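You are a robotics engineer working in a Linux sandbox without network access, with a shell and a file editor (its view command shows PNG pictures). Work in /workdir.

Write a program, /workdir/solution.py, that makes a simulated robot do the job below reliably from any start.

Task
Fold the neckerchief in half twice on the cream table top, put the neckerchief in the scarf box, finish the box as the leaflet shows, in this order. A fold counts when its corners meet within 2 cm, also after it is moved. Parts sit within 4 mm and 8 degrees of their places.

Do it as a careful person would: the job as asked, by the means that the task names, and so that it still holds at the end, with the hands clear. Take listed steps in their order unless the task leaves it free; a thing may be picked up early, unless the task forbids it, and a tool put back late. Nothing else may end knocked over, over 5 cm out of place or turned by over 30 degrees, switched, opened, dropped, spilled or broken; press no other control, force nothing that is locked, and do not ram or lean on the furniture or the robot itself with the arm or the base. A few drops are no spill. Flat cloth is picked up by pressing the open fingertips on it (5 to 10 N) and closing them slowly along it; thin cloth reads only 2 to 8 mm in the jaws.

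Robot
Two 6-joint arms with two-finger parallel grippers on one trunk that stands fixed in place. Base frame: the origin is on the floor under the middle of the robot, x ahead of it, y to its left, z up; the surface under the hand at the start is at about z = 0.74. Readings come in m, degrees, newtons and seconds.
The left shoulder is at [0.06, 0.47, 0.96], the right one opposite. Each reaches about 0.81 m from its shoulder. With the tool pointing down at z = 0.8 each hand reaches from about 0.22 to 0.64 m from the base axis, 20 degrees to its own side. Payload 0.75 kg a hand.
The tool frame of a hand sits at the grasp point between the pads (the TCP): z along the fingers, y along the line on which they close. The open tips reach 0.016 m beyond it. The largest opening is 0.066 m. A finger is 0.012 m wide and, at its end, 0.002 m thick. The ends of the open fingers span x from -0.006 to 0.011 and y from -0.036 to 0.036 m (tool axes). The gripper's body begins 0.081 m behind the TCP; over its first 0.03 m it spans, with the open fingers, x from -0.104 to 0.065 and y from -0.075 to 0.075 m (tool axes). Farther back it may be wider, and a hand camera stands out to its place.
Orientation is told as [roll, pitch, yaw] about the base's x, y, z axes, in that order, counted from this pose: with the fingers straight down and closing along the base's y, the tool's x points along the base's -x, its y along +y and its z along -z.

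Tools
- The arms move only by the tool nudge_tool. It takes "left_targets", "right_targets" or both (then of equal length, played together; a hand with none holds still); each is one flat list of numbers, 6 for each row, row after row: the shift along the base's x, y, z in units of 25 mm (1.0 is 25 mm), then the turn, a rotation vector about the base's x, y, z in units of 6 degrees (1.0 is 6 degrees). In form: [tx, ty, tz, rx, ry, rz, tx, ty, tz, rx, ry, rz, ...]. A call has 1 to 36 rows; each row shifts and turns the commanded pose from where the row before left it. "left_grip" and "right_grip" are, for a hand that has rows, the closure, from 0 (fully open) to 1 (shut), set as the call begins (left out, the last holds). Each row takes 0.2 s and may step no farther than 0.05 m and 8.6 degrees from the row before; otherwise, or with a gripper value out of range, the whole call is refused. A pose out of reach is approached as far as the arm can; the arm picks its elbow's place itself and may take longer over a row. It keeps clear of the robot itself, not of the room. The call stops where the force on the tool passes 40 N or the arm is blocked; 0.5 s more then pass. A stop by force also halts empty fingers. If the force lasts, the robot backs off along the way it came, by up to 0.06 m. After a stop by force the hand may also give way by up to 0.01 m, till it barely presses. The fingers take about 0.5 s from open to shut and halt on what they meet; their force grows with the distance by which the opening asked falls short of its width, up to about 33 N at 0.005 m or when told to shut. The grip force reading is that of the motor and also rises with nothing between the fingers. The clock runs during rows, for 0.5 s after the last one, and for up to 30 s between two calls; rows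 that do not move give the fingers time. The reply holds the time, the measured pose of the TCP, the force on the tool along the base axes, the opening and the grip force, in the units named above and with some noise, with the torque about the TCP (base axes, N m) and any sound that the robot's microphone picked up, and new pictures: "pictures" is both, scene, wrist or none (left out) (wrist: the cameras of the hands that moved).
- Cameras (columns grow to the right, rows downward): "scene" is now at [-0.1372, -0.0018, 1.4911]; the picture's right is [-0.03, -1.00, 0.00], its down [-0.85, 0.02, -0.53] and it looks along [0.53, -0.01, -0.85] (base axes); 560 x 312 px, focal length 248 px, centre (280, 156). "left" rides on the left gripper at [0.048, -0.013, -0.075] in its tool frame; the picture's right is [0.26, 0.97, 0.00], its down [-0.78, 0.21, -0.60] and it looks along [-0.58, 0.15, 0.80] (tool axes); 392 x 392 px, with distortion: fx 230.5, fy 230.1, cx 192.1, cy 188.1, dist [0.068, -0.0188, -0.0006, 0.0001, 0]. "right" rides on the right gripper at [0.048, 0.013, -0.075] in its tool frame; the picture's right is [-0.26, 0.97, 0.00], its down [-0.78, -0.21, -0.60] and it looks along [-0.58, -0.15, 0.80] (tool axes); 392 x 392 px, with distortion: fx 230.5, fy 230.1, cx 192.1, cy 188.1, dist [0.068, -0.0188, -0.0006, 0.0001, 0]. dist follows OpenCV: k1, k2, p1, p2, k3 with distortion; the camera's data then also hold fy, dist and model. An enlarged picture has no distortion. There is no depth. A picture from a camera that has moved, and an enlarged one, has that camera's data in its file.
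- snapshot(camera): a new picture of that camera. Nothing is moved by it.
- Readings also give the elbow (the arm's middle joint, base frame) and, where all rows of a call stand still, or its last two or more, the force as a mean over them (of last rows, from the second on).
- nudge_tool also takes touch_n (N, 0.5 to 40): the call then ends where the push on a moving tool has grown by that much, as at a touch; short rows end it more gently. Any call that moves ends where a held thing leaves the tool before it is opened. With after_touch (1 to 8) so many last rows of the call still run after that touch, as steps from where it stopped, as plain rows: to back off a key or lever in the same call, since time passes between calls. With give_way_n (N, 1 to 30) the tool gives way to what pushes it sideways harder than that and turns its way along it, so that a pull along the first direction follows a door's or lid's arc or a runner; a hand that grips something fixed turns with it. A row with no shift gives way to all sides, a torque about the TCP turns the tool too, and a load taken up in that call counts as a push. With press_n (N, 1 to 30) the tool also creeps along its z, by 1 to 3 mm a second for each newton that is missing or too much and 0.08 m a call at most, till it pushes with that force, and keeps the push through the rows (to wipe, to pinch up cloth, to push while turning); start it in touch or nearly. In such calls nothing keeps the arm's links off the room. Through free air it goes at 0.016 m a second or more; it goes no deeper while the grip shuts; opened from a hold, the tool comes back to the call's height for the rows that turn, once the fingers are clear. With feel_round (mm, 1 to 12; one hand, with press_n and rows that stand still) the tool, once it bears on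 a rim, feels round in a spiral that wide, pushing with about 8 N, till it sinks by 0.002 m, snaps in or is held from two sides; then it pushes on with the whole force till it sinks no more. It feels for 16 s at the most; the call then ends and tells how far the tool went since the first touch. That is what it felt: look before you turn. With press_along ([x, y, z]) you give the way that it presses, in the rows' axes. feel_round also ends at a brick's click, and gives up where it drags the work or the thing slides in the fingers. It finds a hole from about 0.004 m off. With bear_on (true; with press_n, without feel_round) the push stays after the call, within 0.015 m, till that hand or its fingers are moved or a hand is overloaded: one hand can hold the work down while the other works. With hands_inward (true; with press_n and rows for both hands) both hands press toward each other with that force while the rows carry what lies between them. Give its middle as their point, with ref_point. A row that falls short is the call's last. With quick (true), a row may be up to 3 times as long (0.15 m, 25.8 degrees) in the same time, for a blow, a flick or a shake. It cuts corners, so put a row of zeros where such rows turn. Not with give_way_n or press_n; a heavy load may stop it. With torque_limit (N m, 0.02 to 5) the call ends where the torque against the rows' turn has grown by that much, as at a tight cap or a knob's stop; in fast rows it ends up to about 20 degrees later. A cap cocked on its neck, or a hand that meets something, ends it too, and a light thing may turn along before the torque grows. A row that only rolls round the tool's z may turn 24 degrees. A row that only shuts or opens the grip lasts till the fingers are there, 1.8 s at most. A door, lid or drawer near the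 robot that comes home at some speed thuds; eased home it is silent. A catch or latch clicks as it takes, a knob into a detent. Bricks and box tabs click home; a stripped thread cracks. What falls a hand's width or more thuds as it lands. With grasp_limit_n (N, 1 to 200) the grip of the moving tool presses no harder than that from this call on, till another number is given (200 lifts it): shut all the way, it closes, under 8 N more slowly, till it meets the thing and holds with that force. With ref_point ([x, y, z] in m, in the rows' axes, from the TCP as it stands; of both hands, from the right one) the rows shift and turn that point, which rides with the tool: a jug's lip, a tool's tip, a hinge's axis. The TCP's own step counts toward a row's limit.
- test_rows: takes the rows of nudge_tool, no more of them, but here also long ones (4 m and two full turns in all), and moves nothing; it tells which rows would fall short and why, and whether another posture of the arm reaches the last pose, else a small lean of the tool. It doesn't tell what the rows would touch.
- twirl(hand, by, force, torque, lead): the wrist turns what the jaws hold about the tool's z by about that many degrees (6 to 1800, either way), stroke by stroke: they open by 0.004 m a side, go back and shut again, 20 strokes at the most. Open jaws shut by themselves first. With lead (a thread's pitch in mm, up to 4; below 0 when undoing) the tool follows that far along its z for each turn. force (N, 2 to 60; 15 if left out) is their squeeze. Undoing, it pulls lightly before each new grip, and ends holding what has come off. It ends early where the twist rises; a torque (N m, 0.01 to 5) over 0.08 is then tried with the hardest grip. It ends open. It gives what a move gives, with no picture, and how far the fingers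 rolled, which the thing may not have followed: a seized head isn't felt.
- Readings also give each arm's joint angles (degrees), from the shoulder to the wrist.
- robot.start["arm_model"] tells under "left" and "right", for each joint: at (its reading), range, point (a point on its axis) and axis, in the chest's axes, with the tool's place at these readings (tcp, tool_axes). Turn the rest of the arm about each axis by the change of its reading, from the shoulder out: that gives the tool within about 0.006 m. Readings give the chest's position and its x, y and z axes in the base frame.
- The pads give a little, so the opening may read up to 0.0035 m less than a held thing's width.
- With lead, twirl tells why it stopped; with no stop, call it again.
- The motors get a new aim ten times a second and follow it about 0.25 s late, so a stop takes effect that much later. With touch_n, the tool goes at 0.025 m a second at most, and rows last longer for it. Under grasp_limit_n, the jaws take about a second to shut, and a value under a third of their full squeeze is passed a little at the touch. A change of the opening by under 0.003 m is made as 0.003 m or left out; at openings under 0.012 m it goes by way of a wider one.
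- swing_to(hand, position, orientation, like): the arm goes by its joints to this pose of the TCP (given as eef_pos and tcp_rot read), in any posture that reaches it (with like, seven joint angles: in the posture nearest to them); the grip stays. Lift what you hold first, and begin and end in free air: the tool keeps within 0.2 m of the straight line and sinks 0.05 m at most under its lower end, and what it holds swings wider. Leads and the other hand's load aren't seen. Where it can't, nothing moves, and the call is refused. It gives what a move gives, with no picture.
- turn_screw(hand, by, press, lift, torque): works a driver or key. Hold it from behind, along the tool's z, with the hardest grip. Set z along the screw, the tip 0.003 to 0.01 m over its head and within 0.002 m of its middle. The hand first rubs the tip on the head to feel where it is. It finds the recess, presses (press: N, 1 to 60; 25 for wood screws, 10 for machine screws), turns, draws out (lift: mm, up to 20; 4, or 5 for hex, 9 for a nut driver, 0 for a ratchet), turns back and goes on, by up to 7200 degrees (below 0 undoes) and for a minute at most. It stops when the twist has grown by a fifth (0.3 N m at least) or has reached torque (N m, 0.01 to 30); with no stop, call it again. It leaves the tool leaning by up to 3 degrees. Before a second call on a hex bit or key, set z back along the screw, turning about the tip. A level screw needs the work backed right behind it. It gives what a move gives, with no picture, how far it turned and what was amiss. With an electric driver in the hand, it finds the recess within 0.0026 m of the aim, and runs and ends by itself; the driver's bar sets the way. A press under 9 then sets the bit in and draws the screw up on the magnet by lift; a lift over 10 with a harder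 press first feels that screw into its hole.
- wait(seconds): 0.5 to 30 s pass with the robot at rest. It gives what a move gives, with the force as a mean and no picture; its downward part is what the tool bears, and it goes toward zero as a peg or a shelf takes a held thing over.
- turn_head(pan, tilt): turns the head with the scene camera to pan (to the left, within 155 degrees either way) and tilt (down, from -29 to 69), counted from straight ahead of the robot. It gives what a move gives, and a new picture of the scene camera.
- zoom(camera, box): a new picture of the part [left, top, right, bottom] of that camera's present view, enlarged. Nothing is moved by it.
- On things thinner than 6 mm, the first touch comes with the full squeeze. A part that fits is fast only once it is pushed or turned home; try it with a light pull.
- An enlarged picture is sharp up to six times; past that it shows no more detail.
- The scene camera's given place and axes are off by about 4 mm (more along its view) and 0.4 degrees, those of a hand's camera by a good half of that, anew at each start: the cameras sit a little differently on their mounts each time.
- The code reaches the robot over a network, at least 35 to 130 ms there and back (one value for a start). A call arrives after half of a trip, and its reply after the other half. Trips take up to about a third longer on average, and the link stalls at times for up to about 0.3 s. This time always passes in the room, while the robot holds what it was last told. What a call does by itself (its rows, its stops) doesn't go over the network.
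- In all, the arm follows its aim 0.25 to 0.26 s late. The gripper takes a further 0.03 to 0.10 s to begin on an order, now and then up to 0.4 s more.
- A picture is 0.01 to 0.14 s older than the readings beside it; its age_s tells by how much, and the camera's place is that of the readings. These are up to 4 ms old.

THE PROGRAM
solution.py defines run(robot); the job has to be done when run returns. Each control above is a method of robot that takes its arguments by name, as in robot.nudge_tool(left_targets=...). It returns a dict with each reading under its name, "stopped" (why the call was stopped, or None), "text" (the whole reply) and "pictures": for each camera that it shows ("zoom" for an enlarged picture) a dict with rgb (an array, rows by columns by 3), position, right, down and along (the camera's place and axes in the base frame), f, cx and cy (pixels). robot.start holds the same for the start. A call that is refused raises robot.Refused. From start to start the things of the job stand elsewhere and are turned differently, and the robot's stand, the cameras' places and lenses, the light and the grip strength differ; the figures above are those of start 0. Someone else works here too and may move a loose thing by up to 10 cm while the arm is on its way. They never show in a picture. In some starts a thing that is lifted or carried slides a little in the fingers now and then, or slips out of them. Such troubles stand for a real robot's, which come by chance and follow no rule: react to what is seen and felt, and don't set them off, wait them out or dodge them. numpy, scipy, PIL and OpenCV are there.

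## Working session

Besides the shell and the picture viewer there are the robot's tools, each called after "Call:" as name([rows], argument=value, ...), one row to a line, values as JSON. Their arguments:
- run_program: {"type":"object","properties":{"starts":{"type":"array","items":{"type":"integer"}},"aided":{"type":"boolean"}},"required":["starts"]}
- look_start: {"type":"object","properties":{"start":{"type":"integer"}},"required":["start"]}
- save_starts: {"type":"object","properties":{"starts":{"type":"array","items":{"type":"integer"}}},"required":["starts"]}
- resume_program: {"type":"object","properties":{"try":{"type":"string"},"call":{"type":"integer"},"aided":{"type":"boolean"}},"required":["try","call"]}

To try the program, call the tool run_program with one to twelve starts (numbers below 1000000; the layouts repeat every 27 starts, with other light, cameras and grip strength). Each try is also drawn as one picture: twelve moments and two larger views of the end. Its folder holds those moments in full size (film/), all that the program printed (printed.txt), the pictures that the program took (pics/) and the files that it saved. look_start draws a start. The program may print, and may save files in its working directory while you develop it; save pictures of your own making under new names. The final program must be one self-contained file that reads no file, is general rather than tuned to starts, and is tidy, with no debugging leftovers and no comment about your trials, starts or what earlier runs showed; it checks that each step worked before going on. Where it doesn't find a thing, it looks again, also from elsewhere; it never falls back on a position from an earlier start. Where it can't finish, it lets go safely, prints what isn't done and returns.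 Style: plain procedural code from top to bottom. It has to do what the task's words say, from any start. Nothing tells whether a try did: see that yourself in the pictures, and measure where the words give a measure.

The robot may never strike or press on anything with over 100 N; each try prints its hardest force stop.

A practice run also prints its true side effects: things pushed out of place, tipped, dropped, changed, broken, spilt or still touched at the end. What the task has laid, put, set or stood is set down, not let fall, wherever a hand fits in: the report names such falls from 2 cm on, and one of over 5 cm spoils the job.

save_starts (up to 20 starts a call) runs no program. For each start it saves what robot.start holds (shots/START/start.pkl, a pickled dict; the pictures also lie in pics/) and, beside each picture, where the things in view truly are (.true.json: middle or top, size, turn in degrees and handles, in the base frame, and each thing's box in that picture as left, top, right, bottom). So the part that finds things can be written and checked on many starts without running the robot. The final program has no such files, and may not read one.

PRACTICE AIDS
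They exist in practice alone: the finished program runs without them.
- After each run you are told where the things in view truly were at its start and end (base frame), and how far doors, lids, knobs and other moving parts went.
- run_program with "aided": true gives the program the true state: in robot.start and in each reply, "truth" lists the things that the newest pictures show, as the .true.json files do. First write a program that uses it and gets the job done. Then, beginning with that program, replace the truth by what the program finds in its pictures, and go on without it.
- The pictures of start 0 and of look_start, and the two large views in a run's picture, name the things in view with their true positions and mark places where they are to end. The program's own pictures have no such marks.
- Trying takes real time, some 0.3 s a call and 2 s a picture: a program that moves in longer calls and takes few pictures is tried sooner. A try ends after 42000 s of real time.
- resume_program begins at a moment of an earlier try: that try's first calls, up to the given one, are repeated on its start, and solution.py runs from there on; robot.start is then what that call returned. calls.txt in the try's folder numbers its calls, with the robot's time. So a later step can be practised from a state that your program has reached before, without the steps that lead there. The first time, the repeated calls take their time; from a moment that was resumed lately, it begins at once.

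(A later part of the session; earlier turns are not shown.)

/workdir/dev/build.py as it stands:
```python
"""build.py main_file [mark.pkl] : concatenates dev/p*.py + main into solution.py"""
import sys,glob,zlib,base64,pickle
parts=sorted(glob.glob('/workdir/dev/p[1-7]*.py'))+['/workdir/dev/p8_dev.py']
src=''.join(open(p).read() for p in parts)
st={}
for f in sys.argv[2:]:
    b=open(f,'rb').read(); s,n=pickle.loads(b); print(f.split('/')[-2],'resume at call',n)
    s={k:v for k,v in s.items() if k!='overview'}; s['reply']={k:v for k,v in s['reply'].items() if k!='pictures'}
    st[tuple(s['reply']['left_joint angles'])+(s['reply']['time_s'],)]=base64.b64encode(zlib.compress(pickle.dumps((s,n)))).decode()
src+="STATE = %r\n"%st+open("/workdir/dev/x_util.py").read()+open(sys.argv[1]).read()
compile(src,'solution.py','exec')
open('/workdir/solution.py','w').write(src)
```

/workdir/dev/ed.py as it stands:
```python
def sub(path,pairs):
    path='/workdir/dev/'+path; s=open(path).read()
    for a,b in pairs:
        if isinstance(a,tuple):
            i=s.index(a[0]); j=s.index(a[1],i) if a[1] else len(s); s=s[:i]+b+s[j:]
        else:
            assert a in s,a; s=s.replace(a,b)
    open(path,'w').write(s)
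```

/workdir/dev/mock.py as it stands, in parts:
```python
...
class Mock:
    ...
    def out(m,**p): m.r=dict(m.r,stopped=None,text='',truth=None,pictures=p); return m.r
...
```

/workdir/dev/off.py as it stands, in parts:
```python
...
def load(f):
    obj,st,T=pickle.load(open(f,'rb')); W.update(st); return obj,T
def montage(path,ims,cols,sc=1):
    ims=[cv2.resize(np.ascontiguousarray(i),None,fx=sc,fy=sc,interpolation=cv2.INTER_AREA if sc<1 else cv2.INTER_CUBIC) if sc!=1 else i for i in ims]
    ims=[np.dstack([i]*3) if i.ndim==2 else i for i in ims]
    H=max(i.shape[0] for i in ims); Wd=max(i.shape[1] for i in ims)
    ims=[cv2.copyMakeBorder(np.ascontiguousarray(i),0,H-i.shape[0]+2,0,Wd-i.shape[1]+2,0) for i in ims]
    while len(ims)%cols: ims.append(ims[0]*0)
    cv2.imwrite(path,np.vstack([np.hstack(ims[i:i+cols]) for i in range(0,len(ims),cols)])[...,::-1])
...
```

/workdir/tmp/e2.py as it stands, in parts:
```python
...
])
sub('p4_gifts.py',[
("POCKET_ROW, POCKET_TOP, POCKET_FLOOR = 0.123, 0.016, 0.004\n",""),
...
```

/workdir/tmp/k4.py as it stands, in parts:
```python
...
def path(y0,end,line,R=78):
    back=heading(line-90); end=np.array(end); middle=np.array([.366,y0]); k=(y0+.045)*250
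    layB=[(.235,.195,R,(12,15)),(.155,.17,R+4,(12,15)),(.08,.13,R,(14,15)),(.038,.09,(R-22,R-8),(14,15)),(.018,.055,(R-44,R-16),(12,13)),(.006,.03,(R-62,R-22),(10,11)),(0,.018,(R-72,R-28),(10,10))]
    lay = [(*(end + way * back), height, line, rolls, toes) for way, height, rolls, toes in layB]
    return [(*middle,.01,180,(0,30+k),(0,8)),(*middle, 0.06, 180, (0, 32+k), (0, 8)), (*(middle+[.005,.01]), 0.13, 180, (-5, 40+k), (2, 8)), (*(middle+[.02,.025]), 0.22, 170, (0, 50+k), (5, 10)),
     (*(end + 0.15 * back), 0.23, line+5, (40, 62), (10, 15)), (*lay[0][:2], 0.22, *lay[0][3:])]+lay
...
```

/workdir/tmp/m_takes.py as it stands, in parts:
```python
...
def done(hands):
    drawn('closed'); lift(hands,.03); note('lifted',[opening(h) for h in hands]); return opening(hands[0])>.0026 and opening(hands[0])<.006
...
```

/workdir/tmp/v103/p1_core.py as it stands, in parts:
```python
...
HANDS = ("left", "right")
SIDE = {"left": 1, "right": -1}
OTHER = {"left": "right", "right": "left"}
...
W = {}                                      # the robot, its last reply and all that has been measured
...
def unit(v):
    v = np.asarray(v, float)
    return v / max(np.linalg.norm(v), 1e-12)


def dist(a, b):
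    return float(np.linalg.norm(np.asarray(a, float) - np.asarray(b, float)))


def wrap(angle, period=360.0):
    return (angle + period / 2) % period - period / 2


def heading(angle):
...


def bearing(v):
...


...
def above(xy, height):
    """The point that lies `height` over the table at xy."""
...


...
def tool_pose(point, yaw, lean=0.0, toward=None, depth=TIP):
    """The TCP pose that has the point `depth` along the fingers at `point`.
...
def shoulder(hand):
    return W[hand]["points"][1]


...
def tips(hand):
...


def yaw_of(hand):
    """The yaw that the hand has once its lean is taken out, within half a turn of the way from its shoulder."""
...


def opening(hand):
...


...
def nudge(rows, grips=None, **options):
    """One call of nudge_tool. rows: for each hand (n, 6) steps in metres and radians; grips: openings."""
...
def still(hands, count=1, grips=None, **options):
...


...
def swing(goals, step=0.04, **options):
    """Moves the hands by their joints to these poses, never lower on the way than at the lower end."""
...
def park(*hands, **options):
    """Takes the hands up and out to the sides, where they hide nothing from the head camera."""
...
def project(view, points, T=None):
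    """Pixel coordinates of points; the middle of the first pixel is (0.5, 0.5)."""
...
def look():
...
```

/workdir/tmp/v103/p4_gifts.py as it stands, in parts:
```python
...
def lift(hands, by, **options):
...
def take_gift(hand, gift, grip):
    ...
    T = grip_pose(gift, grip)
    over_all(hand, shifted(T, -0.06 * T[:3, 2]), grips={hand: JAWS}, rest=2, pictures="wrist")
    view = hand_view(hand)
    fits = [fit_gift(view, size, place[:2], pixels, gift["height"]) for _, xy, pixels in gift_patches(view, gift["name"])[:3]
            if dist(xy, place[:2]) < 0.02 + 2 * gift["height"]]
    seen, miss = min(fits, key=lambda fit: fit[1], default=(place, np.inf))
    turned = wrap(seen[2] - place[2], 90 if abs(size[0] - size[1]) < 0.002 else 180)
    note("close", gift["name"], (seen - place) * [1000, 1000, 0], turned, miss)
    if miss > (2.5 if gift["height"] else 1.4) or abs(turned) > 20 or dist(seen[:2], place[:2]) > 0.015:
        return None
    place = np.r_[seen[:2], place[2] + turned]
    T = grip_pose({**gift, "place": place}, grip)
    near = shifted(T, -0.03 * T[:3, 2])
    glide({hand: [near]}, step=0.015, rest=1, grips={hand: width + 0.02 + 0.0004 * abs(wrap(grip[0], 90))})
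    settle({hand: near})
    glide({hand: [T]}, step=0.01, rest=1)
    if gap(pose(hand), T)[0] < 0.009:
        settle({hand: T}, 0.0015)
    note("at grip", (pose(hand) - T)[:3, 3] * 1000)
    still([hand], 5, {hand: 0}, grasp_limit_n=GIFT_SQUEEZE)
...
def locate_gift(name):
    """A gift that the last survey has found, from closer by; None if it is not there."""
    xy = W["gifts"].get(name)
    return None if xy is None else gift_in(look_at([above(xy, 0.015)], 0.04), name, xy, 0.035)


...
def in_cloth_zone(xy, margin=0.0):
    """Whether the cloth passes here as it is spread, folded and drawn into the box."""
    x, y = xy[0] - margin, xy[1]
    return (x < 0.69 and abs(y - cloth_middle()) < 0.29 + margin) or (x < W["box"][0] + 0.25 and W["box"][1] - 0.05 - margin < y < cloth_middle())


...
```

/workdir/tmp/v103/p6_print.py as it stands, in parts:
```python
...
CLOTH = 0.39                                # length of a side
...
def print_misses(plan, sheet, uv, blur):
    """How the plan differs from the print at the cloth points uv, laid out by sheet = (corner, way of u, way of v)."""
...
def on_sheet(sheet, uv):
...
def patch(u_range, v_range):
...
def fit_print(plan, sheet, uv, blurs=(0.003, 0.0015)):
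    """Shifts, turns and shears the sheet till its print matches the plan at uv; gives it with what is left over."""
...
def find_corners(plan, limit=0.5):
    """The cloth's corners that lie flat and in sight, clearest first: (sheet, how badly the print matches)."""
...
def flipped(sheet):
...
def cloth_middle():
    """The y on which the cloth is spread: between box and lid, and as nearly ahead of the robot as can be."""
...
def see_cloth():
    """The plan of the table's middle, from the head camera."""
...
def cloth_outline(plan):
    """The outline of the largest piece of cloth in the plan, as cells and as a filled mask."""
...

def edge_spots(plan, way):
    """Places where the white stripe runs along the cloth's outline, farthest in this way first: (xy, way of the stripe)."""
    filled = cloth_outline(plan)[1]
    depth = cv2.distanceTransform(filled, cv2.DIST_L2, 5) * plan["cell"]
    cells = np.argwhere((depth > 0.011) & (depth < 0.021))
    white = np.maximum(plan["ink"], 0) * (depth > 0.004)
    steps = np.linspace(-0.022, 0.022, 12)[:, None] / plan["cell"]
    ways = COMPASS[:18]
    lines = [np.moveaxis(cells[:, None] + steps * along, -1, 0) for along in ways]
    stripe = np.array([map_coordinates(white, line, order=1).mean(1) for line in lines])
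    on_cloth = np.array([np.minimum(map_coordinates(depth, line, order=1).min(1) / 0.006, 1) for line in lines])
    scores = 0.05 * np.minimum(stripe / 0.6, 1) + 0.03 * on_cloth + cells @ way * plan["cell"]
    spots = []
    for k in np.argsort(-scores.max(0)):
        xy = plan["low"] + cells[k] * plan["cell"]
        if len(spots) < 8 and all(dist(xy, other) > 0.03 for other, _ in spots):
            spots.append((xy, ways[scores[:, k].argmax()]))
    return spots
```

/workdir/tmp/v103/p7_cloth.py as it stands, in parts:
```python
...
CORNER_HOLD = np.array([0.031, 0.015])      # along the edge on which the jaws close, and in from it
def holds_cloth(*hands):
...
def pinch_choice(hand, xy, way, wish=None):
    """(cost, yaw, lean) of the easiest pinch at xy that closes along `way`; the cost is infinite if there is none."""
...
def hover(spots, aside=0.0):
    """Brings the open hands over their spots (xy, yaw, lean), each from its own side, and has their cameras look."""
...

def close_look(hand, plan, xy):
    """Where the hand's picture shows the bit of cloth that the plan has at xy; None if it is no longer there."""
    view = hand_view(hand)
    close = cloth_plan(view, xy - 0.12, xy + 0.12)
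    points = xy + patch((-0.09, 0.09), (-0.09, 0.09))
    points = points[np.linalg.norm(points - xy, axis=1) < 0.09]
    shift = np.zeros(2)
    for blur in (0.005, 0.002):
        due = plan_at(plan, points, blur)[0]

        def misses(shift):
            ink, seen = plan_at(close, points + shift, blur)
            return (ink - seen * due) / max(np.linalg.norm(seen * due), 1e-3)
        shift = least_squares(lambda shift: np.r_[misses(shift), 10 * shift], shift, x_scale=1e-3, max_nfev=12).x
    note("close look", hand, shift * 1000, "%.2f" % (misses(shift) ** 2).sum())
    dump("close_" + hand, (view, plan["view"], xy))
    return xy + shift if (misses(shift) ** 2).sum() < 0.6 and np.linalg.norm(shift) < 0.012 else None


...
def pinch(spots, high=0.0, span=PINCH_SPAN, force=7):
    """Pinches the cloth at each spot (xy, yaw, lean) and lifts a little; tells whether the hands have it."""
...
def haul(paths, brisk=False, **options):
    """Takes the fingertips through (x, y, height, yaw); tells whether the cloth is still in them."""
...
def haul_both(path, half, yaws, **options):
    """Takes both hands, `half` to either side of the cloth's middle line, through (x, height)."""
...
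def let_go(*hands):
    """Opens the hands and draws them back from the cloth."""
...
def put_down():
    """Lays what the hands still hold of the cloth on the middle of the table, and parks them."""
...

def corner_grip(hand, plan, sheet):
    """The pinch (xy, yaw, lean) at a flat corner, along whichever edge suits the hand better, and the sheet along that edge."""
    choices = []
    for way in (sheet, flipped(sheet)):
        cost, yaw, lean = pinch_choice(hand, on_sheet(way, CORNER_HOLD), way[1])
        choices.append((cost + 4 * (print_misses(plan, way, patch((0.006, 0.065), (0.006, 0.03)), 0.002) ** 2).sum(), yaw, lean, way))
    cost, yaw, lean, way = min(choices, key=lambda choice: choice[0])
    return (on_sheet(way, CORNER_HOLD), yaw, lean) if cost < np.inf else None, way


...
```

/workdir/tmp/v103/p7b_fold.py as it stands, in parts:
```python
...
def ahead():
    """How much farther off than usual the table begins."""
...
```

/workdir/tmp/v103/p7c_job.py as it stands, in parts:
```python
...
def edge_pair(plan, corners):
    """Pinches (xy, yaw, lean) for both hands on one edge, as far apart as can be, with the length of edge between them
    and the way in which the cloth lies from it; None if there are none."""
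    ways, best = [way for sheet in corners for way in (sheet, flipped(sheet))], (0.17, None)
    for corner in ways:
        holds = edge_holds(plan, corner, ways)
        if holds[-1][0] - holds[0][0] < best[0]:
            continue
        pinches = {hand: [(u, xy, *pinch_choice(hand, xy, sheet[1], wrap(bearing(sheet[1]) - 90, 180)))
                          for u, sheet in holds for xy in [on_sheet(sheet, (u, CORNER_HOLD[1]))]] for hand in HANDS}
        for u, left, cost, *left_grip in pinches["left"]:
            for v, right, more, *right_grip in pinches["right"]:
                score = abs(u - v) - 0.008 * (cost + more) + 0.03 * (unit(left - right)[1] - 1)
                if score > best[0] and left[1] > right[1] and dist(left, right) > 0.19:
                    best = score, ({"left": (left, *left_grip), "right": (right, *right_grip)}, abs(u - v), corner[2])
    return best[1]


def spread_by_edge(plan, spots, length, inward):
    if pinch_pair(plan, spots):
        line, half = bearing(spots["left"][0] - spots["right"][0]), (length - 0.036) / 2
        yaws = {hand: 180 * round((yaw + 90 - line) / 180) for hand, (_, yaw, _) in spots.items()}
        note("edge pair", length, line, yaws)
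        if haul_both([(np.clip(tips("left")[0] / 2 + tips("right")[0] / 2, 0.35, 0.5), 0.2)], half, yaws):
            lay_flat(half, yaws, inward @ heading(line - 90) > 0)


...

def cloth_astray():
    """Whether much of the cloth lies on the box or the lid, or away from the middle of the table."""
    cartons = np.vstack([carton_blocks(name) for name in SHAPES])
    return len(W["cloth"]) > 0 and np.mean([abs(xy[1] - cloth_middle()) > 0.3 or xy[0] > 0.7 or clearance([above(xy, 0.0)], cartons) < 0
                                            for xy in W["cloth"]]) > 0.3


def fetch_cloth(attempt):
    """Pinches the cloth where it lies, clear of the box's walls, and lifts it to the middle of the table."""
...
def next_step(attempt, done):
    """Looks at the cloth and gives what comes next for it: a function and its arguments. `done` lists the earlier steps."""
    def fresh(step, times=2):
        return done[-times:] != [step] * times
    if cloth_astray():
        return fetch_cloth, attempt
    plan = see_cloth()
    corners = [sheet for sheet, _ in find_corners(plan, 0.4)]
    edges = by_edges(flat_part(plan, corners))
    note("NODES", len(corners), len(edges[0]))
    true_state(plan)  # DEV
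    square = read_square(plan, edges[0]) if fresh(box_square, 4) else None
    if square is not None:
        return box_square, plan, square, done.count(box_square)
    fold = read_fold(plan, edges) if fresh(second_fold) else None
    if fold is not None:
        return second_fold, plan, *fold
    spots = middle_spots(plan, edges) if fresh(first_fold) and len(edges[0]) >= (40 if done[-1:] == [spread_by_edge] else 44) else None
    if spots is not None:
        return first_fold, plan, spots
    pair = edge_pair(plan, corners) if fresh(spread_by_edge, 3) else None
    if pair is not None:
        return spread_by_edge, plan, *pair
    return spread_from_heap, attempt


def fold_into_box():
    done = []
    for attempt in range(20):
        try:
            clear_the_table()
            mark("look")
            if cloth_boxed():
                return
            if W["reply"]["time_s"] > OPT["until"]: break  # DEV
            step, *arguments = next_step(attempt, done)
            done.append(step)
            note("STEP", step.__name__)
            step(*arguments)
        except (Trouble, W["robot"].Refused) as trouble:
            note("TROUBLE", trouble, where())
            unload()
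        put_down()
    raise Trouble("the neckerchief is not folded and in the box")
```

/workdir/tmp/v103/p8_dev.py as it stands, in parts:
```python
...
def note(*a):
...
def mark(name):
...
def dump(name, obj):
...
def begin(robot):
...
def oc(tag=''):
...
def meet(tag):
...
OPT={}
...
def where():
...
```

```bash
cd /workdir; grep -vE "sink" runs/104_start18/log.txt | sed -n 20,62p | cut -c1-170; echo; grep -vE "sink" runs/104_start8/log.txt | sed -n 1,40p | grep -E "STEP|move|gift_in|TROUBLE" | cut -c1-170; python3 - <<'E'
import sys; sys.path.insert(0,'/workdir/dev')
from off import *
import pickle
f=sorted(glob.glob('/workdir/runs/104_start8/mark_*look.pkl'))[0]; s,n=pickle.load(open(f,'rb')); W.update(s); print(f,cloth_middle(),W['box'],W['lid'],len(W['cloth']))
im=W['overview']['rgb'].copy()
for xy in W['cloth']: cv2.circle(im,tuple(project(W['overview'],above(xy,0.01)).astype(int).tolist()),1,(0,255,0),-1)
montage('/workdir/tmp/a.png',[im],1,2)
E
```

```text
170 #101 close lip balm [-6.23   3.989  0.   ] 24.8705972546621 0.2606144702981957
174 #109 gift_in lip balm scene (array([ 0.58 , -0.408, 44.375]), 0.0, '', '1.10')
174 #109 move right lip balm [ 0.58  -0.408 44.375] (0, 0, 0.01) [ 0.6   -0.484  0.   ]
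185 #111 close lip balm [-6.534  3.715 -0.   ] 24.941649056778417 0.31002283253699314
190 #119 gift_in lip balm scene (array([ 0.58 , -0.408, 44.367]), 0.0, '', '1.10')
190 #119 move right lip balm [ 0.58  -0.408 44.367] (0, 0, 0.01) [ 0.6   -0.484  0.   ]
200 #121 close lip balm [-6.43   3.871  0.   ] 25.265851565745322 0.25172683339682156
205 #129 gift_in lip balm scene (array([ 0.58 , -0.408, 44.375]), 0.0, '', '1.10')
205 #129 move right lip balm [ 0.58  -0.408 44.375] (0, 0, 0.01) [ 0.6   -0.484  0.   ]
216 #131 close lip balm [-6.324  3.896  0.   ] 24.89174403291601 0.3032926453835725
220 #139 gift_in lip balm scene (array([ 0.58 , -0.408, 44.375]), 0.0, '', '1.10')
220 #139 move right lip balm [ 0.58  -0.408 44.375] (0, 0, 0.01) [ 0.6   -0.484  0.   ]
231 #141 close lip balm [-6.471  3.865  0.   ] 25.120564449423085 0.25635958445785206
235 #149 gift_in lip balm scene (array([ 0.58 , -0.408, 44.374]), 0.0, '', '1.10')
235 #149 move right lip balm [ 0.58  -0.408 44.374] (0, 0, 0.01) [ 0.6   -0.484  0.   ]
246 #151 close lip balm [-6.226  3.876 -0.   ] 25.203980671053387 0.23475015511932448
251 #159 gift_in lip balm scene (array([ 0.58 , -0.408, 44.368]), 0.0, '', '1.10')
251 #159 move right lip balm [ 0.58  -0.408 44.368] (0, 0, 0.01) [ 0.6   -0.484  0.   ]
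262 #161 close lip balm [-6.368  3.664 -0.   ] 25.156395672070047 0.26394173551960476
266 #169 gift_in lip balm scene (array([ 0.58 , -0.408, 44.375]), 0.0, '', '1.10')
266 #169 move right lip balm [ 0.58  -0.408 44.375] (0, 0, 0.01) [ 0.6   -0.484  0.   ]
276 #171 close lip balm [-6.584  3.783  0.   ] 25.480076983347857 0.3523277810569362
281 #179 gift_in lip balm scene (array([ 0.58 , -0.408, 44.375]), 0.0, '', '1.10')
281 #179 move right lip balm [ 0.58  -0.408 44.375] (0, 0, 0.01) [ 0.6   -0.484  0.   ]
291 #181 close lip balm [-6.39   3.663 -0.   ] 24.600420949347992 0.28670309900035057
296 #189 gift_in lip balm scene (array([ 0.58 , -0.408, 44.368]), 0.0, '', '1.10')
296 #189 move right lip balm [ 0.58  -0.408 44.368] (0, 0, 0.01) [ 0.6   -0.484  0.   ]
306 #191 close lip balm [-6.501  3.953  0.   ] 24.608036405529674 0.27905595730025884
310 #199 gift_in lip balm scene (array([ 0.58 , -0.408, 44.375]), 0.0, '', '1.10')
310 #199 move right lip balm [ 0.58  -0.408 44.375] (0, 0, 0.01) [ 0.6   -0.484  0.   ]
321 #201 close lip balm [-6.435  3.747  0.   ] 25.080433525425008 0.28770827153515655
321 #201 MARK look 201
321 #202 NODES 0 0
321 #203 STATE [ 0.478  0.056  0.741  0.405 -0.046  0.741  0.439 -0.206  0.741  0.542 -0.008  0.741] 0.24
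321 #203 STATE MEET [(91, 3, 0), (125, 1, 0)] max 265
321 #203 STEP spread_from_heap
335 #212 down [array([-1.402,  0.902,  1.209])]
340 #214 pressed [array([ 2.081, -3.561, -0.488])]
345 #215 stuck [0.0102]
347 #216 pinched [('left', 0.0027)]
348 #217 lifted [0.0027]
354 #218 haul [array([  7., -12.,  14.])] [0.0027]
360 #219 haul [array([-6.,  5.,  4.])] [0.0027]

31 #26 gift_in ring case scene (array([ 0.337,  0.019, 37.258]), 0.0, '', '0.21')
31 #26 move right ring case [ 0.337  0.019 37.258] (0, 0, 0.01) [  0.28  -0.58 315.  ]
89 #53 gift_in scent bottle scene (array([  0.529,   0.194, 108.43 ]), 0.0, '', '0.32')
89 #53 move left scent bottle [  0.529   0.194 108.43 ] (180, 0, 0.01) [  0.58   0.34 180.  ]
129 #77 gift_in guest soap scene (array([  0.574,  -0.153, 104.411]), 0.0, '', '1.11')
129 #77 move right guest soap [  0.574  -0.153 104.411] (270, 6, 0.01) [ 0.58 -0.56 90.  ]
179 #103 STEP fetch_cloth
221 #127 STEP spread_from_heap
/workdir/runs/104_start8/mark_103_look.pkl 0.0 [ 0.387 -0.384 -0.177] [ 0.419  0.438 61.624] 93
```

View /workdir/tmp/a.png

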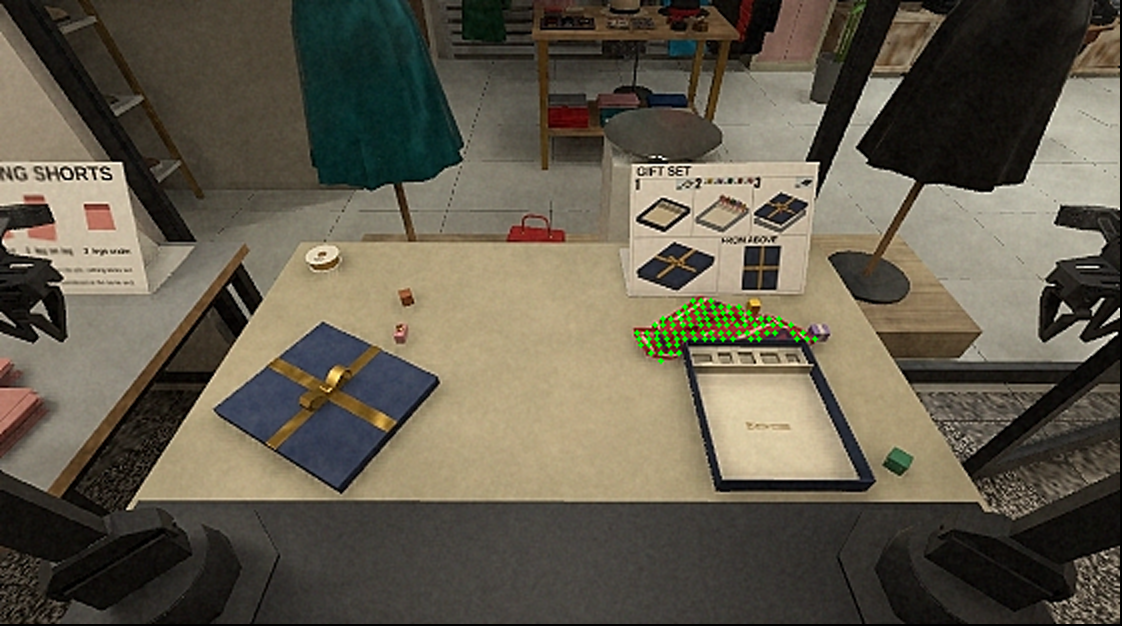

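```bash
cd /workdir; grep -n "cloth high\|cloth middle\|\"gifts\"\]\s*=" dev/p2_calib.py dev/p3_see.py dev/p5_lid.py | cut -c1-220; sed -n '/^def calibrate/,$p' dev/p2_calib.py; cat dev/p5_lid.py
```

```text
dev/p2_calib.py:169:    W["cloth middle"] = float(np.clip(0.0, *free) if free[0] < free[1] else np.mean(free))
dev/p2_calib.py:171:    W["cloth high"] = 0.05
dev/p3_see.py:110:    W["gifts"] = {name: np.array(min(places)[1]) for name, places in found.items() if min(places)[0] < 2.9}
def calibrate():
    """Looks at the box and the lid with all three cameras, and from that finds how the readings are off."""
    target = {"left": "lid", "right": "box"}
    for attempt in range(4):
        park(*HANDS)
        head = W["robot"].turn_head(pan=(0, 0, 6, -6)[attempt], tilt=(44, 48, 50, 50)[attempt])
        learn_tint(view_of(head["pictures"]["scene"], "scene"))
        views = []
        for name in SHAPES:
            place, view = locate_carton(name)
            if place is not None:
                W[name] = place
                views.append((view, name, outline_edges(view, carton_corners(name, place), 6)))
        if len(views) < 2:
            continue
        tours = {hand: survey_poses(hand, above(W[target[hand]], 0.02)) for hand in HANDS}
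        seen = {hand: 0 for hand in HANDS}
        for k in range(max(map(len, tours.values()))):
            goals = {hand: tour[k] for hand, tour in tours.items() if k < len(tour)}
            swing(goals, rest=3, pictures="wrist", grips={hand: JAWS for hand in goals})
            for hand in goals:
                view, name = hand_view(hand), target[hand]
                if k == 0:
                    learn_tint(view)
                edges = match_outline(view, carton_corners(name, W[name]))
                if edges is not None:
                    views.append((view, name, edges))
                    seen[hand] += 1
        park(*HANDS)
        again = {name: locate_carton(name)[0] for name in SHAPES}
        if any(place is None or dist(place[:2], W[name][:2]) > 0.002 for name, place in again.items()):
            continue
        if min(seen.values()) < 5:
            continue
        miss, count = adjust(views)
        note("calibrated", seen, miss, count)
        if miss < 0.4 and count > 500:
            lay_out()
            return
    raise Trouble("the box and the lid were not seen clearly")


# ---------------------------------------------------------------- the lid

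RIBBON, KNOT = 0.025, 0.027                 # widths; the knot's is along the lid's long side
LID_HOME = BOX_HIGH + 0.002 - LID_HIGH      # height of the lid's rim when it sits on the box


def lid_marks(eye):
    """Points on the edges of the lid's navy fields that show well from `eye`, and points just inside these."""
    length, width, _ = SHAPES["lid"][0]
    marks = [(x, RIBBON / 2, 0, 1) for x in np.arange(0.03, length - 0.01, 0.008)]
    marks += [(RIBBON / 2, y, 1, 0) for y in np.arange(0.08, width - 0.005, 0.006)]
    marks += [(x, width, 0, -1) for x in np.arange(0.025, length - 0.01, 0.012)]
    marks += [(length, y, -1, 0) for y in np.arange(0.025, width - 0.01, 0.012)]
    marks = np.vstack([np.array(marks) * [a, b, a, b] for a in (1, -1) for b in (1, -1)])
    outer = (abs(marks[:, :2]) == [length, width]).any(1)
    marks = marks[~outer | (((eye[:2] - marks[:, :2]) * marks[:, 2:]).sum(1) > 0)]
    top = np.full(len(marks), LID_HIGH)
    return np.c_[marks[:, :2], top], np.c_[marks[:, :2] + 0.001 * marks[:, 2:], top]


def fit_lid(view, T, spread, reaches_px):
    """The lid's frame, from a guess T and the spread of its errors (turns, shifts); None if it isn't there."""
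    red, blue, _ = colour(view)
    rgb = view["rgb"] / W[view["camera"]]["tint"]
    points, inner = lid_marks(apply(np.linalg.inv(T), view["T"][:3, 3]))
    x = np.zeros(6)
    for reach in reaches_px:
        pixels = project(view, apply(nudged(T, x), points))
        normal = project(view, apply(nudged(T, x), inner)) - pixels
        along = project(view, apply(nudged(T, x), points + np.cross(inner - points, UP))) - pixels
        along /= np.linalg.norm(along, axis=1, keepdims=True)
        normal -= along * (normal * along).sum(1, keepdims=True)
        normal /= np.linalg.norm(normal, axis=1, keepdims=True)
        steps = np.arange(-reach - 3, reach + 3.01, 0.5)
        lines = pixels[:, None] + normal[:, None] * steps[:, None]
        blueness, warmth, inside = sample(blue - red, lines), sample(rgb[..., 0] - 0.5 * rgb[..., 2], lines), in_picture(view, lines)
        fits = (blueness[:, 12:] > 0.35) & (blueness[:, :-12] < 0.15) & (warmth[:, :-12] > 0.15) & inside[:, 12:] & inside[:, :-12]
        fall = (warmth[:, 5:-7] - warmth[:, 7:-5]) * fits
        found = np.flatnonzero(fall.max(1) > 0.02)
        if len(found) < 25:
            return None
        best = fall[found] * (fall[found] > 0.6 * fall[found].max(1, keepdims=True))
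        best *= abs(np.arange(fall.shape[1]) - fall[found].argmax(1)[:, None]) < 5
        seen = pixels[found] + normal[found] * (best @ steps[6:-6] / best.sum(1))[:, None]

        def misses(x):
            return ((project(view, apply(nudged(T, x), points[found])) - seen) * normal[found]).sum(1)
        x = least_squares(lambda x: np.r_[misses(x), x / spread], x, loss="soft_l1", f_scale=reach / 6, x_scale=spread).x
    note("fit_lid", view["camera"], len(found), "%.2f" % np.median(abs(misses(x))), np.degrees(x[:3]), x[3:] * 1000)
    return nudged(T, x) if np.median(abs(misses(x))) < 0.7 else None


def over_box(xy):
    return clearance([above(xy, 0.0)], carton_blocks("box")) < 0.11


def locate_lid():
    """The lid's frame wherever it lies, on the table or on the box; None if it isn't seen."""
    place = find_carton("lid", look())
    if place is None:
        return None
    view = look_at(carton_corners("lid", place), 0.05)
    if not over_box(place):
        return fit_lid(view, flat_frame(place), [1e-4, 1e-4, 0.1, 0.01, 0.01, 1e-4], (15, 8, 4, 3))
    middle = on_level(view, project(view, above(place, LID_HIGH)), LID_HIGH + LID_HOME)
    return fit_lid(view, flat_frame([*middle[:2], place[2]], LID_HOME), [0.1, 0.1, 0.1, 0.02, 0.02, 0.015], (20, 10, 5, 3))


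def lid_in_hand(hand, held, spread=(0.05, 0.005, 0.03, 0.004, 0.004, 0.001)):
    """The lid's frame in the tool's, as the hand's camera shows it; None if it isn't where it should be."""
    view = hand_view(hand)
    dump("lid", (view, pose(hand) @ held))
    T = fit_lid(view, pose(hand) @ held, spread, (20, 10, 5, 3))
    return None if T is None else np.linalg.inv(pose(hand)) @ T


def knot_grips(hand, lid):
    """The tool's poses on the knot that the arm can take, best first."""
    poses = []
    for yaw in (90, -90):
        for lean in (0, 10, -10, 20, -20, 30, -30):
            T = lid @ tool_pose([0, 0, LID_HIGH + 0.005 + 0.00015 * abs(lean)], yaw, lean)
            if reaches(hand, T) and reaches(hand, shifted(T, UP * 0.07)):
                poses.append((abs(lean) / 10 + abs(solve_arm(hand, T)[5]), T))
                break
    return [T for _, T in sorted(poses, key=lambda choice: choice[0])]


def take_lid(hand, lid, T):
    """Grips the lid by its knot. Gives the lid's frame in the tool's, or None."""
    grip = np.linalg.inv(lid) @ T
    over_all(hand, shifted(T, UP * 0.06), grips={hand: 0.05}, rest=2, pictures="wrist")
    seen = lid_in_hand(hand, np.linalg.inv(pose(hand)) @ lid, (0.003, 0.003, 0.02, 0.004, 0.004, 0.002))
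    if seen is None or gap(pose(hand) @ seen, lid)[0] > 0.01:
        return None
    T = pose(hand) @ seen @ grip
    glide({hand: [shifted(T, UP * 0.025)]}, step=0.015, rest=1)
    settle({hand: shifted(T, UP * 0.025)})
    glide({hand: [T]}, step=0.008, rest=1)
    settle({hand: T}, 0.0015)
    still([hand], 5, {hand: 0}, grasp_limit_n=30)
    note("knot", opening(hand), W["reply"][hand + "_gripper_force"])
    if not holds(hand, KNOT):
        release(hand, 0.05 - min(opening(hand), 0.035))
        return None
    return np.linalg.inv(grip)


def carry_lid(hand, held, frames, step=0.02):
    """Takes the lid through these frames. Gives its frame in the tool's, seen anew, or None if it is gone."""
    glide({hand: [T @ np.linalg.inv(held) for T in frames]}, step=step, rest=2, pictures="wrist")
    if not holds(hand, KNOT):
        return None
    seen = lid_in_hand(hand, held)
    return held if seen is None else seen


def lid_to_middle(hand, held):
    """Lays the lid, lengthwise like the box, on the middle of the table, where both hands reach it."""
    lid = pose(hand) @ held
    start = np.r_[lid[:2, 3], bearing(lid[:, 0])]
    goal = np.array([0.355, max(0.0, W["box"][1] + 0.29), 0.0])
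    yaw = outward(hand, start) + wrap(bearing(np.cross(pose(hand)[:3, 1], UP)) - outward(hand, start))
    goal[2] = start[2] + (wrap(-start[2], 180) if hand == "right" else -90 - yaw if yaw < 45 else 90 - yaw)
    if hand == "right":
        frames = [flat_frame(place, max(lid[2, 3] - W["table"], BOX_HIGH) + 0.018) for place in (start, goal)]
    else:                                   # it turns where it is clear of the robot
        first, last = np.r_[0.41, start[1:]], np.array([0.41, (start[1] + goal[1]) / 2, goal[2]])
        frames = [flat_frame(place, 0.025) for place in (start, first, (first + last) / 2, last, goal)]
    held = carry_lid(hand, held, frames)
    if held is not None:
        set_down(hand, flat_frame(goal) @ np.linalg.inv(held))


def put_lid_on(held):
    hand = "right"
    lid = pose(hand) @ held
    start = np.r_[lid[:2, 3], bearing(lid[:, 0])]
    goal = np.r_[W["box"][:2], start[2] + wrap(W["box"][2] - start[2], 180)]
    held = carry_lid(hand, held, [flat_frame(start, BOX_HIGH + 0.022), flat_frame(goal, BOX_HIGH + 0.018)])
    if held is None:
        return
    if push_home(hand, held, goal, BOX_HIGH, LID_HOME):
        release(hand)
    else:
        lid_to_middle(hand, held)


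def close_box():
    for attempt in range(10):
        survey()
        lid = locate_lid()
        if lid is None:
            continue
        place = lid[:2, 3]
        note("lid", lid[:3, 3], np.degrees(lid[2, :2]))
        if over_box(place) and abs(lid[2, 3] - W["table"] - LID_HOME) < 0.007 and lid[2, 2] > np.cos(np.radians(1.6)):
            return
        hand = "right" if dist(place, shoulder("right")[:2]) < 0.62 and knot_grips("right", lid) else "left"
        if not knot_grips(hand, lid):
            raise Trouble("the lid cannot be reached")
        box = locate_carton("box")[0] if hand == "right" and not over_box(place) else None
        held = take_lid(hand, lid, knot_grips(hand, lid)[0])
        if held is not None and box is not None:
            W["box"] = box
            put_lid_on(held)
        elif held is not None:
            lid_to_middle(hand, held)
    raise Trouble("the lid is not on the box")
```

```bash
cd /workdir; mkdir -p tmp/v104; cp dev/*.py tmp/v104/; cat > tmp/e1.py <<'E'
import sys; sys.path.insert(0,'/workdir/dev')
from ed import sub
sub('p6_print.py',[(('def edge_spots(plan, way):',None),'''BORDER_PATCHES = [patch((CLOTH / 2 - 0.026, CLOTH / 2 + 0.026), (0.006, depth)) for depth in (0.036, 0.058)]


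def find_borders(plan):
    """The stretches of the outline that are the cloth's own edge: (sheet with u = CLOTH / 2 there, how badly the print matches)."""
    outline = plan["low"] + cloth_outline(plan)[0] * plan["cell"]
    borders = []
    for k in range(0, len(outline), 6):
        along = unit(outline[(k + 9) % len(outline)] - outline[k - 9])
        inward = heading(bearing(along) + 90)
        sheet, miss = fit_print(plan, np.array([outline[k] - CLOTH / 2 * along, along, inward]), BORDER_PATCHES[0])
        if miss < 0.55 and abs((on_sheet(sheet, (CLOTH / 2, 0)) - outline[k]) @ inward) < 0.007:
            borders.append((sheet, miss + 0.4 * min((print_misses(plan, sheet, BORDER_PATCHES[1], 0.002) ** 2).sum(), 0.8)))
    return borders
''')])
sub('p7_cloth.py',[
('def close_look(hand, plan, xy):','def close_look(hand, plan, xy, radius=0.09):'),
('''    points = xy + patch((-0.09, 0.09), (-0.09, 0.09))
    points = points[np.linalg.norm(points - xy, axis=1) < 0.09]''','''    points = xy + patch((-radius, radius), (-radius, radius))
    points = points[np.linalg.norm(points - xy, axis=1) < radius]'''),
(('def corner_grip(hand, plan, sheet):',None),'''def hold_on(hand, sheet, u, doubt):
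    """A hold on the sheet's first edge, at the length u along it."""
    xy, corner = on_sheet(sheet, (u, CORNER_HOLD[1])), u == CORNER_HOLD[0]
    inward = bearing(unit(sheet[2]) + corner * unit(sheet[1]))
    cost, yaw, lean = pinch_choice(hand, xy, sheet[1], inward + SIDE[hand] * 40)
    return {"hand": hand, "spot": (xy, yaw, lean), "corner": corner, "cost": cost + doubt,
            "twist": SIDE[hand] * 40 + wrap(yaw - inward - SIDE[hand] * 40)}


def corner_holds(hand, plan, sheets):
    """Holds at flat corners, closing along each sheet's first edge."""
    near = patch((0.006, 0.065), (0.006, 0.03))
    return [hold_on(hand, sheet, CORNER_HOLD[0], 4 * (print_misses(plan, sheet, near, 0.002) ** 2).sum()) for sheet in sheets]


def single_holds(hands, plan, worth, borders=True):
    """Holds on a single layer, the best first. worth(xy) tells how well a place suits; below zero it does not."""
    corners = [way for sheet, _ in find_corners(plan, 0.42) if worth(sheet[0]) > 0 for way in (sheet, flipped(sheet))]
    edges = [(sheet, 3 + 8 * miss - worth(xy)) for sheet, miss in (find_borders(plan) if borders else [])
             for xy in [on_sheet(sheet, (CLOTH / 2, 0))] if worth(xy) > 0]
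    holds = [hold for hand in hands for hold in corner_holds(hand, plan, corners)]
    holds += [hold_on(hand, sheet, CLOTH / 2, doubt) for hand in hands for sheet, doubt in sorted(edges, key=lambda edge: edge[1])[:12]]
    return sorted((hold for hold in holds if hold["cost"] < np.inf), key=lambda hold: hold["cost"])


def take_hold(plan, hold, thickest=0.003):
    """Pinches the cloth at a hold; lets go again if more than one layer has come along."""
    hand, (xy, yaw, lean) = hold["hand"], hold["spot"]
    dump("tip", (plan["view"], [], hold["spot"]))
    note("HOLD", hand, "corner" * hold["corner"], xy, "%.0f %.0f cost %.1f twist %.0f" % (yaw, lean, hold["cost"], hold["twist"]))
    hover({hand: hold["spot"]})
    xy = close_look(hand, plan, xy, 0.04)
    if xy is not None and pinch({hand: (xy, yaw, lean)}, 0.002) and opening(hand) < thickest:
        return True
    if xy is not None:
        lift([hand], -0.025)
        let_go(hand)
    park(hand)
    return False


def table_end():
    """An x at which cloth hangs down in front of the table. Drawn up over the edge from there, it cannot tuck under."""
    return 0.175 + ahead()


def trail_tip(hold, turned):
    """Lets the cloth hang from one hold and draws it onto the table, so that its farthest corner trails. Gives the way to that."""
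    hand, side = hold["hand"], SIDE[hold["hand"]]
    start, end = np.array([table_end(), -side * 0.07]), np.array([0.59 + ahead(), side * 0.19])
    yaw = hold["twist"] - side * (148 - turned)
    path = [(*tips(hand)[:2], 0.3, yaw_of(hand)), (0.3, -side * 0.02, 0.55, yaw), (*start, 0.55, yaw)]
    if haul({hand: path}, rest=5) and haul({hand: [(*start, 0.4, yaw), (*(start + end) / 2, 0.37, yaw), (*end, 0.27, yaw)]}, rest=1):
        return unit(start - end)
    return None


def trail_corner(holds, half):
    """Lets the cloth hang from two holds and draws it onto the table. Gives a hold on a corner that trails there and is
    a neighbour of one that is held, with the plan; or None."""
    yaws = {hand: hold["twist"] - SIDE[hand] * 90 for hand, hold in holds.items()}
    near = table_end()
    if not haul_both([(0.42, 0.3), (0.3, 0.44), (near, 0.44)], half, yaws, rest=5):
        return None, None
    oc("hang0")
    if not haul_both([(near, 0.22), (near + 0.2, 0.19), (near + 0.42, 0.07)], half, yaws, rest=1):
        return None, None
    plan = see_cloth()
    dump("trail", plan["view"])
    meet("TRAILED")
    sheets, found = [way for sheet, _ in find_corners(plan, 0.42) for way in (sheet, flipped(sheet))], []
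    for keeper in (hand for hand in HANDS if holds[hand]["corner"]):
        for sheet in sheets:
            way = tips(keeper)[:2] - sheet[0]
            if 0.25 < np.linalg.norm(way) < 0.4 and unit(way) @ unit(sheet[1]) > 0.9:
                along, across = corner_holds(OTHER[keeper], plan, [sheet, flipped(sheet)])
                found += [along, {**across, "cost": across["cost"] + 2}]
    return min((hold for hold in found if hold["cost"] < np.inf), key=lambda hold: hold["cost"], default=None), plan


def hang_by_two_corners(plan, attempt):
    """From any heap: gets a corner into each hand, two that are neighbours. Gives the holds, or None.

    Hung from a point of its edge, the cloth ends in a corner; hung from that point and that corner, in a neighbour of it.
    """
    middle = np.median(W["cloth"], axis=0)
    choices = single_holds(HANDS, plan, lambda xy: 10 * dist(xy, middle))
    choices = [hold for k, hold in enumerate(choices) if all(dist(hold["spot"][0], other["spot"][0]) > 0.025 for other in choices[:k])]
    if not choices:
        return fetch_cloth(attempt)
    first = choices[attempt % min(len(choices), 3)]
    if not take_hold(plan, first, 0.003 + 0.001 * attempt):
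        return None
    for turned in (0, 50, -40, 90, 0):
        hand, other = first["hand"], OTHER[first["hand"]]
        way = trail_tip(first, turned)
        if way is None:
            return None
        plan = see_cloth()
        dump("trail", plan["view"])
        meet("TRAILED")
        last = ((plan["low"] + cloth_outline(plan)[0] * plan["cell"]) @ way).max()
        choices = single_holds([other], plan, lambda xy: 20 * (xy @ way - last + 0.1), first["corner"] or turned == 90)
        if not choices or not take_hold(plan, choices[0]):
            continue
        mark("PC")
        holds = {hand: first, other: choices[0]}
        half = dist(tips("left"), tips("right")) / 2
        hold, plan = trail_corner(holds, half)
        if hold is None and holds_cloth(*HANDS):
            hold, plan = trail_corner(holds, half - 0.03)
        if not holds_cloth(*HANDS):
            return None
        free = (hand if holds[other]["corner"] else other) if hold is None else hold["hand"]
        first = holds[OTHER[free]]
        let_go(free)
        if hold is not None and take_hold(plan, hold):
            return {free: hold, OTHER[free]: first}
        park(free)
    return None


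def pull_taut(most):
    """Takes the hands apart up to this distance, but gives way as soon as the cloth holds them back. Gives half the distance."""
    def apart(step):
        nudge({hand: [[0, SIDE[hand] * step / 2, 0, 0, 0, 0], np.zeros(6)] for hand in HANDS})
        return tips("left")[1] - tips("right")[1]
    widths = [apart(0.012)]
    while widths[-1] < most - 0.008 and len(widths) < 12:
        widths.append(apart(0.012))
        if widths[-1] - widths[-2] < 0.006:
            widths.append(apart(-0.026))
            break
    note("taut", np.array(widths) * 1000)
    return widths[-1] / 2


LAY_TOWARD = [(0.15, 0.325), (0.28, 0.3), (0.46, 0.25), (0.62, 0.2), (0.76, 0.15), (0.87, 0.1), (0.95, 0.05), (1.0, 0.018)]
LAY_AWAY = [(0.0, 0.29), (0.28, 0.27), (0.6, 0.2), (0.84, 0.11), (0.96, 0.05), (1.0, 0.028)]        # share of the way and height


def lay_flat(length, yaws, toward):
    """Lets the cloth hang taut from two holds on one edge, `length` apart at the most, and lays it out.

    The cloth has to trail on the side on which it leaves the fingers, toward the robot or away, or the held hem ends rolled over.
    """
    x = np.clip((tips("left")[0] + tips("right")[0]) / 2, 0.36, 0.48)
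    if not haul_both([(x, 0.15), (x, 0.39)], length / 2 - 0.045, yaws):
        return
    half = pull_taut(length)
    reach = shoulder("left")[0] + np.sqrt(0.7 ** 2 - (shoulder("left")[1] + abs(cloth_middle()) - half) ** 2)
    start, end = (min(reach, 0.655 + ahead()), 0.262 + ahead()) if toward else (table_end(), min(reach, 0.635 + ahead()))
    if haul_both([(start, 0.39), (start, 0.365)] if toward else [(0.3, 0.47), (start, 0.47)], half, yaws, rest=6):
        oc("hang1")
        mark("hang1")
        path = [(start + share * (end - start), height) for share, height in (LAY_TOWARD if toward else LAY_AWAY)]
        if haul_both(path, half, yaws, brisk=toward, rest=2):
            let_go(*HANDS)
''')])
sub('p7c_job.py',[
(('        line, half = bearing(spots["left"][0]','def cloth_astray'),'''        line = bearing(spots["left"][0] - spots["right"][0])
        yaws = {hand: 180 * round((yaw + 90 - line) / 180) for hand, (_, yaw, _) in spots.items()}
        note("edge pair", length, line, yaws)
        lay_flat(length + 0.01, yaws, inward @ heading(line - 90) > 0)


def spread_from_heap(plan, attempt):
    holds = hang_by_two_corners(plan, attempt)
    if holds is not None:
        lay_flat(CLOTH - 0.052, {hand: hold["twist"] - SIDE[hand] * 45 for hand, hold in holds.items()}, True)


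'''),
('    return spread_from_heap, attempt','    return spread_from_heap, plan, done[-3:].count(spread_from_heap)'),
('best = [way for sheet in corners for way in (sheet, flipped(sheet))], (0.17, None)','best = [way for sheet in corners for way in (sheet, flipped(sheet))], (0.2, None)'),
])
sub('p4_gifts.py',[
('''    if miss > (2.5 if gift["height"] else 1.4) or abs(turned) > 20 or dist(seen[:2], place[:2]) > 0.015:
        return None
    place = np.r_[seen[:2], place[2] + turned]
''','''    if miss > (2.5 if gift["height"] else 1.4):
        return None
    place = np.r_[seen[:2], place[2] + turned]
    if abs(turned) > 20 or dist(place[:2], gift["place"][:2]) > 0.015:
        W["seen close"] = {**gift, "place": place}
        return None
'''),
('''    xy = W["gifts"].get(name)
    return None if xy is None else''','''    xy, close = W["gifts"].get(name), W.pop("seen close", None)
    if xy is not None and close is not None and close["name"] == name and dist(close["place"][:2], xy) < 0.025:
        return close
    return None if xy is None else'''),
('return (x < 0.69 and abs','return (x < 0.74 and abs'),
])
E
python3 tmp/e1.py; cat > dev/m_u.py <<'E'
OPT.update(until=700)
def run(robot):
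    V=[]
    def stage(f,*a):
        try: f(*a); note('DONE',f.__name__,*a); return True
        except Exception as e:
            note('EXC',f.__name__,repr(e)[:200],where())
            try: put_down()
            except Exception as e: note('EXC2',repr(e)[:200],where())
    if begin(robot) and not stage(calibrate): return
    stage(fold_into_box)
    if 'MOCK' not in globals(): W['robot'].turn_head(pan=0,tilt=-25)
E
cat > dev/m_t.py <<'E'
def run(robot):
    begin(robot)
    try:
        for tw in (-40,-125,40):
          for hand in HANDS:
            hold={'hand':hand,'twist':tw*-SIDE[hand],'corner':True}
            park(*HANDS); swing({hand:tool_pose(above((.42,-SIDE[hand]*-.12),.05),hold['twist']-SIDE[hand]*70)},grips={hand:0})
            for t in (0,90,-40): print(hand,tw,t,trail_tip(hold,t))
            swing({OTHER[hand]:tool_pose(above((.33,0),.05),SIDE[hand]*40)},grips={OTHER[hand]:0})
            holds={hand:hold,OTHER[hand]:{'hand':OTHER[hand],'twist':-SIDE[hand]*10,'corner':True}}
            print(trail_corner(holds,.22)[0])
            lay_flat(.338,{h:holds[h]['twist']-SIDE[h]*45 for h in HANDS},True)
            still(HANDS,1,dict.fromkeys(HANDS,0)); lay_flat(.338,dict.fromkeys(HANDS,0),False)
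    except Exception as e: note('EXC',repr(e),where())
E
for s in 13 4 10; do m=$(ls runs/104_start$s/mark_*look.pkl | head -1); python3 dev/build.py dev/m_t.py $m; python3 dev/mock.py $m | cut -c1-200 | tail -22; grep -c . tmp/mock/log.txt; done
```

```text
104_start13 resume at call 164
None
right -40 0 [-0.847  0.531]
right -40 90 [-0.847  0.531]
right -40 -40 [-0.847  0.531]
None
left -125 0 [-0.847 -0.531]
left -125 90 [-0.847 -0.531]
left -125 -40 [-0.847 -0.531]
None
right -125 0 [-0.847  0.531]
right -125 90 [-0.847  0.531]
right -125 -40 [-0.847  0.531]
None
left 40 0 [-0.847 -0.531]
left 40 90 [-0.847 -0.531]
left 40 -40 [-0.847 -0.531]
None
right 40 0 [-0.847  0.531]
right 40 90 [-0.847  0.531]
right 40 -40 [-0.847  0.531]
None
ok
97
104_start4 resume at call 111
None
right -40 0 [-0.847  0.531]
right -40 90 [-0.847  0.531]
right -40 -40 [-0.847  0.531]
None
left -125 0 [-0.847 -0.531]
left -125 90 [-0.847 -0.531]
left -125 -40 [-0.847 -0.531]
None
right -125 0 [-0.847  0.531]
right -125 90 [-0.847  0.531]
right -125 -40 [-0.847  0.531]
None
left 40 0 [-0.847 -0.531]
left 40 90 [-0.847 -0.531]
left 40 -40 [-0.847 -0.531]
None
right 40 0 [-0.847  0.531]
right 40 90 [-0.847  0.531]
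right 40 -40 [-0.847  0.531]
None
ok
97
104_start10 resume at call 128
None
right -40 0 [-0.847  0.531]
right -40 90 [-0.847  0.531]
right -40 -40 [-0.847  0.531]
None
left -125 0 [-0.847 -0.531]
left -125 90 [-0.847 -0.531]
left -125 -40 [-0.847 -0.531]
None
right -125 0 [-0.847  0.531]
right -125 90 [-0.847  0.531]
right -125 -40 [-0.847  0.531]
None
left 40 0 [-0.847 -0.531]
left 40 90 [-0.847 -0.531]
left 40 -40 [-0.847 -0.531]
None
right 40 0 [-0.847  0.531]
right 40 90 [-0.847  0.531]
right 40 -40 [-0.847  0.531]
None
ok
97
```

```bash
cd /workdir; python3 - <<'E'
import sys; sys.path.insert(0,'/workdir/dev')
from ed import sub
sub('p7c_job.py',[('''            if W["reply"]["time_s"] > OPT["until"]: break  # DEV
            step, *arguments = next_step(attempt, done)
''','''            step, *arguments = next_step(attempt, done)
            if W["reply"]["time_s"] > OPT["until"] or len(done) >= OPT["steps"]: break  # DEV
''')])
sub('m_u.py',[('until=700','until=650,steps=3')])
E
m=$(ls runs/104_start13/mark_*look.pkl | head -1); python3 dev/build.py dev/m_u.py $m; timeout 500 python3 dev/mock.py $m | cut -c1-300 | tail; grep -E "STEP|HOLD|TROUBLE" tmp/mock/log.txt | head; python3 dev/build.py dev/m_u.py
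```

```text
104_start13 resume at call 164
EXC fold_into_box TypeError("can't multiply sequence by non-int of type 'numpy.bool'") take_hold<hang_by_two_corners<spread_from_heap<fold_into_box<stage

256 #184 STEP spread_from_heap
```

```bash
cd /workdir; sed -i 's/u == CORNER_HOLD\[0\]$/bool(u < CLOTH \/ 2)/' dev/p7_cloth.py
m=$(ls runs/104_start13/mark_*look.pkl | head -1); python3 dev/build.py dev/m_u.py $m; time timeout 500 python3 dev/mock.py $m | cut -c1-300 | tail; grep -E "STEP|HOLD|TROUBLE|move" tmp/mock/log.txt | head -20; python3 dev/build.py dev/m_u.py
```

```text
104_start13 resume at call 164
EXC fold_into_box Trouble('the neckerchief is not folded and in the box') fold_into_box<stage

256 #184 STEP spread_from_heap
256 #184 HOLD right  [ 0.401 -0.155] 13 0 cost 6.4 twist 4
256 #220 STEP spread_from_heap
256 #220 HOLD right  [ 0.461 -0.185] 109 0 cost 6.5 twist -0
256 #249 HOLD left  [0.369 0.036] -93 0 cost 8.3 twist -0
256 #280 STEP spread_from_heap
256 #280 HOLD right  [ 0.399 -0.115] -10 0 cost 7.0 twist -7
256 #310 HOLD left  [0.369 0.036] -93 0 cost 8.3 twist -0
real	0m51.426s
user	0m48.058s
sys	0m2.484s
```

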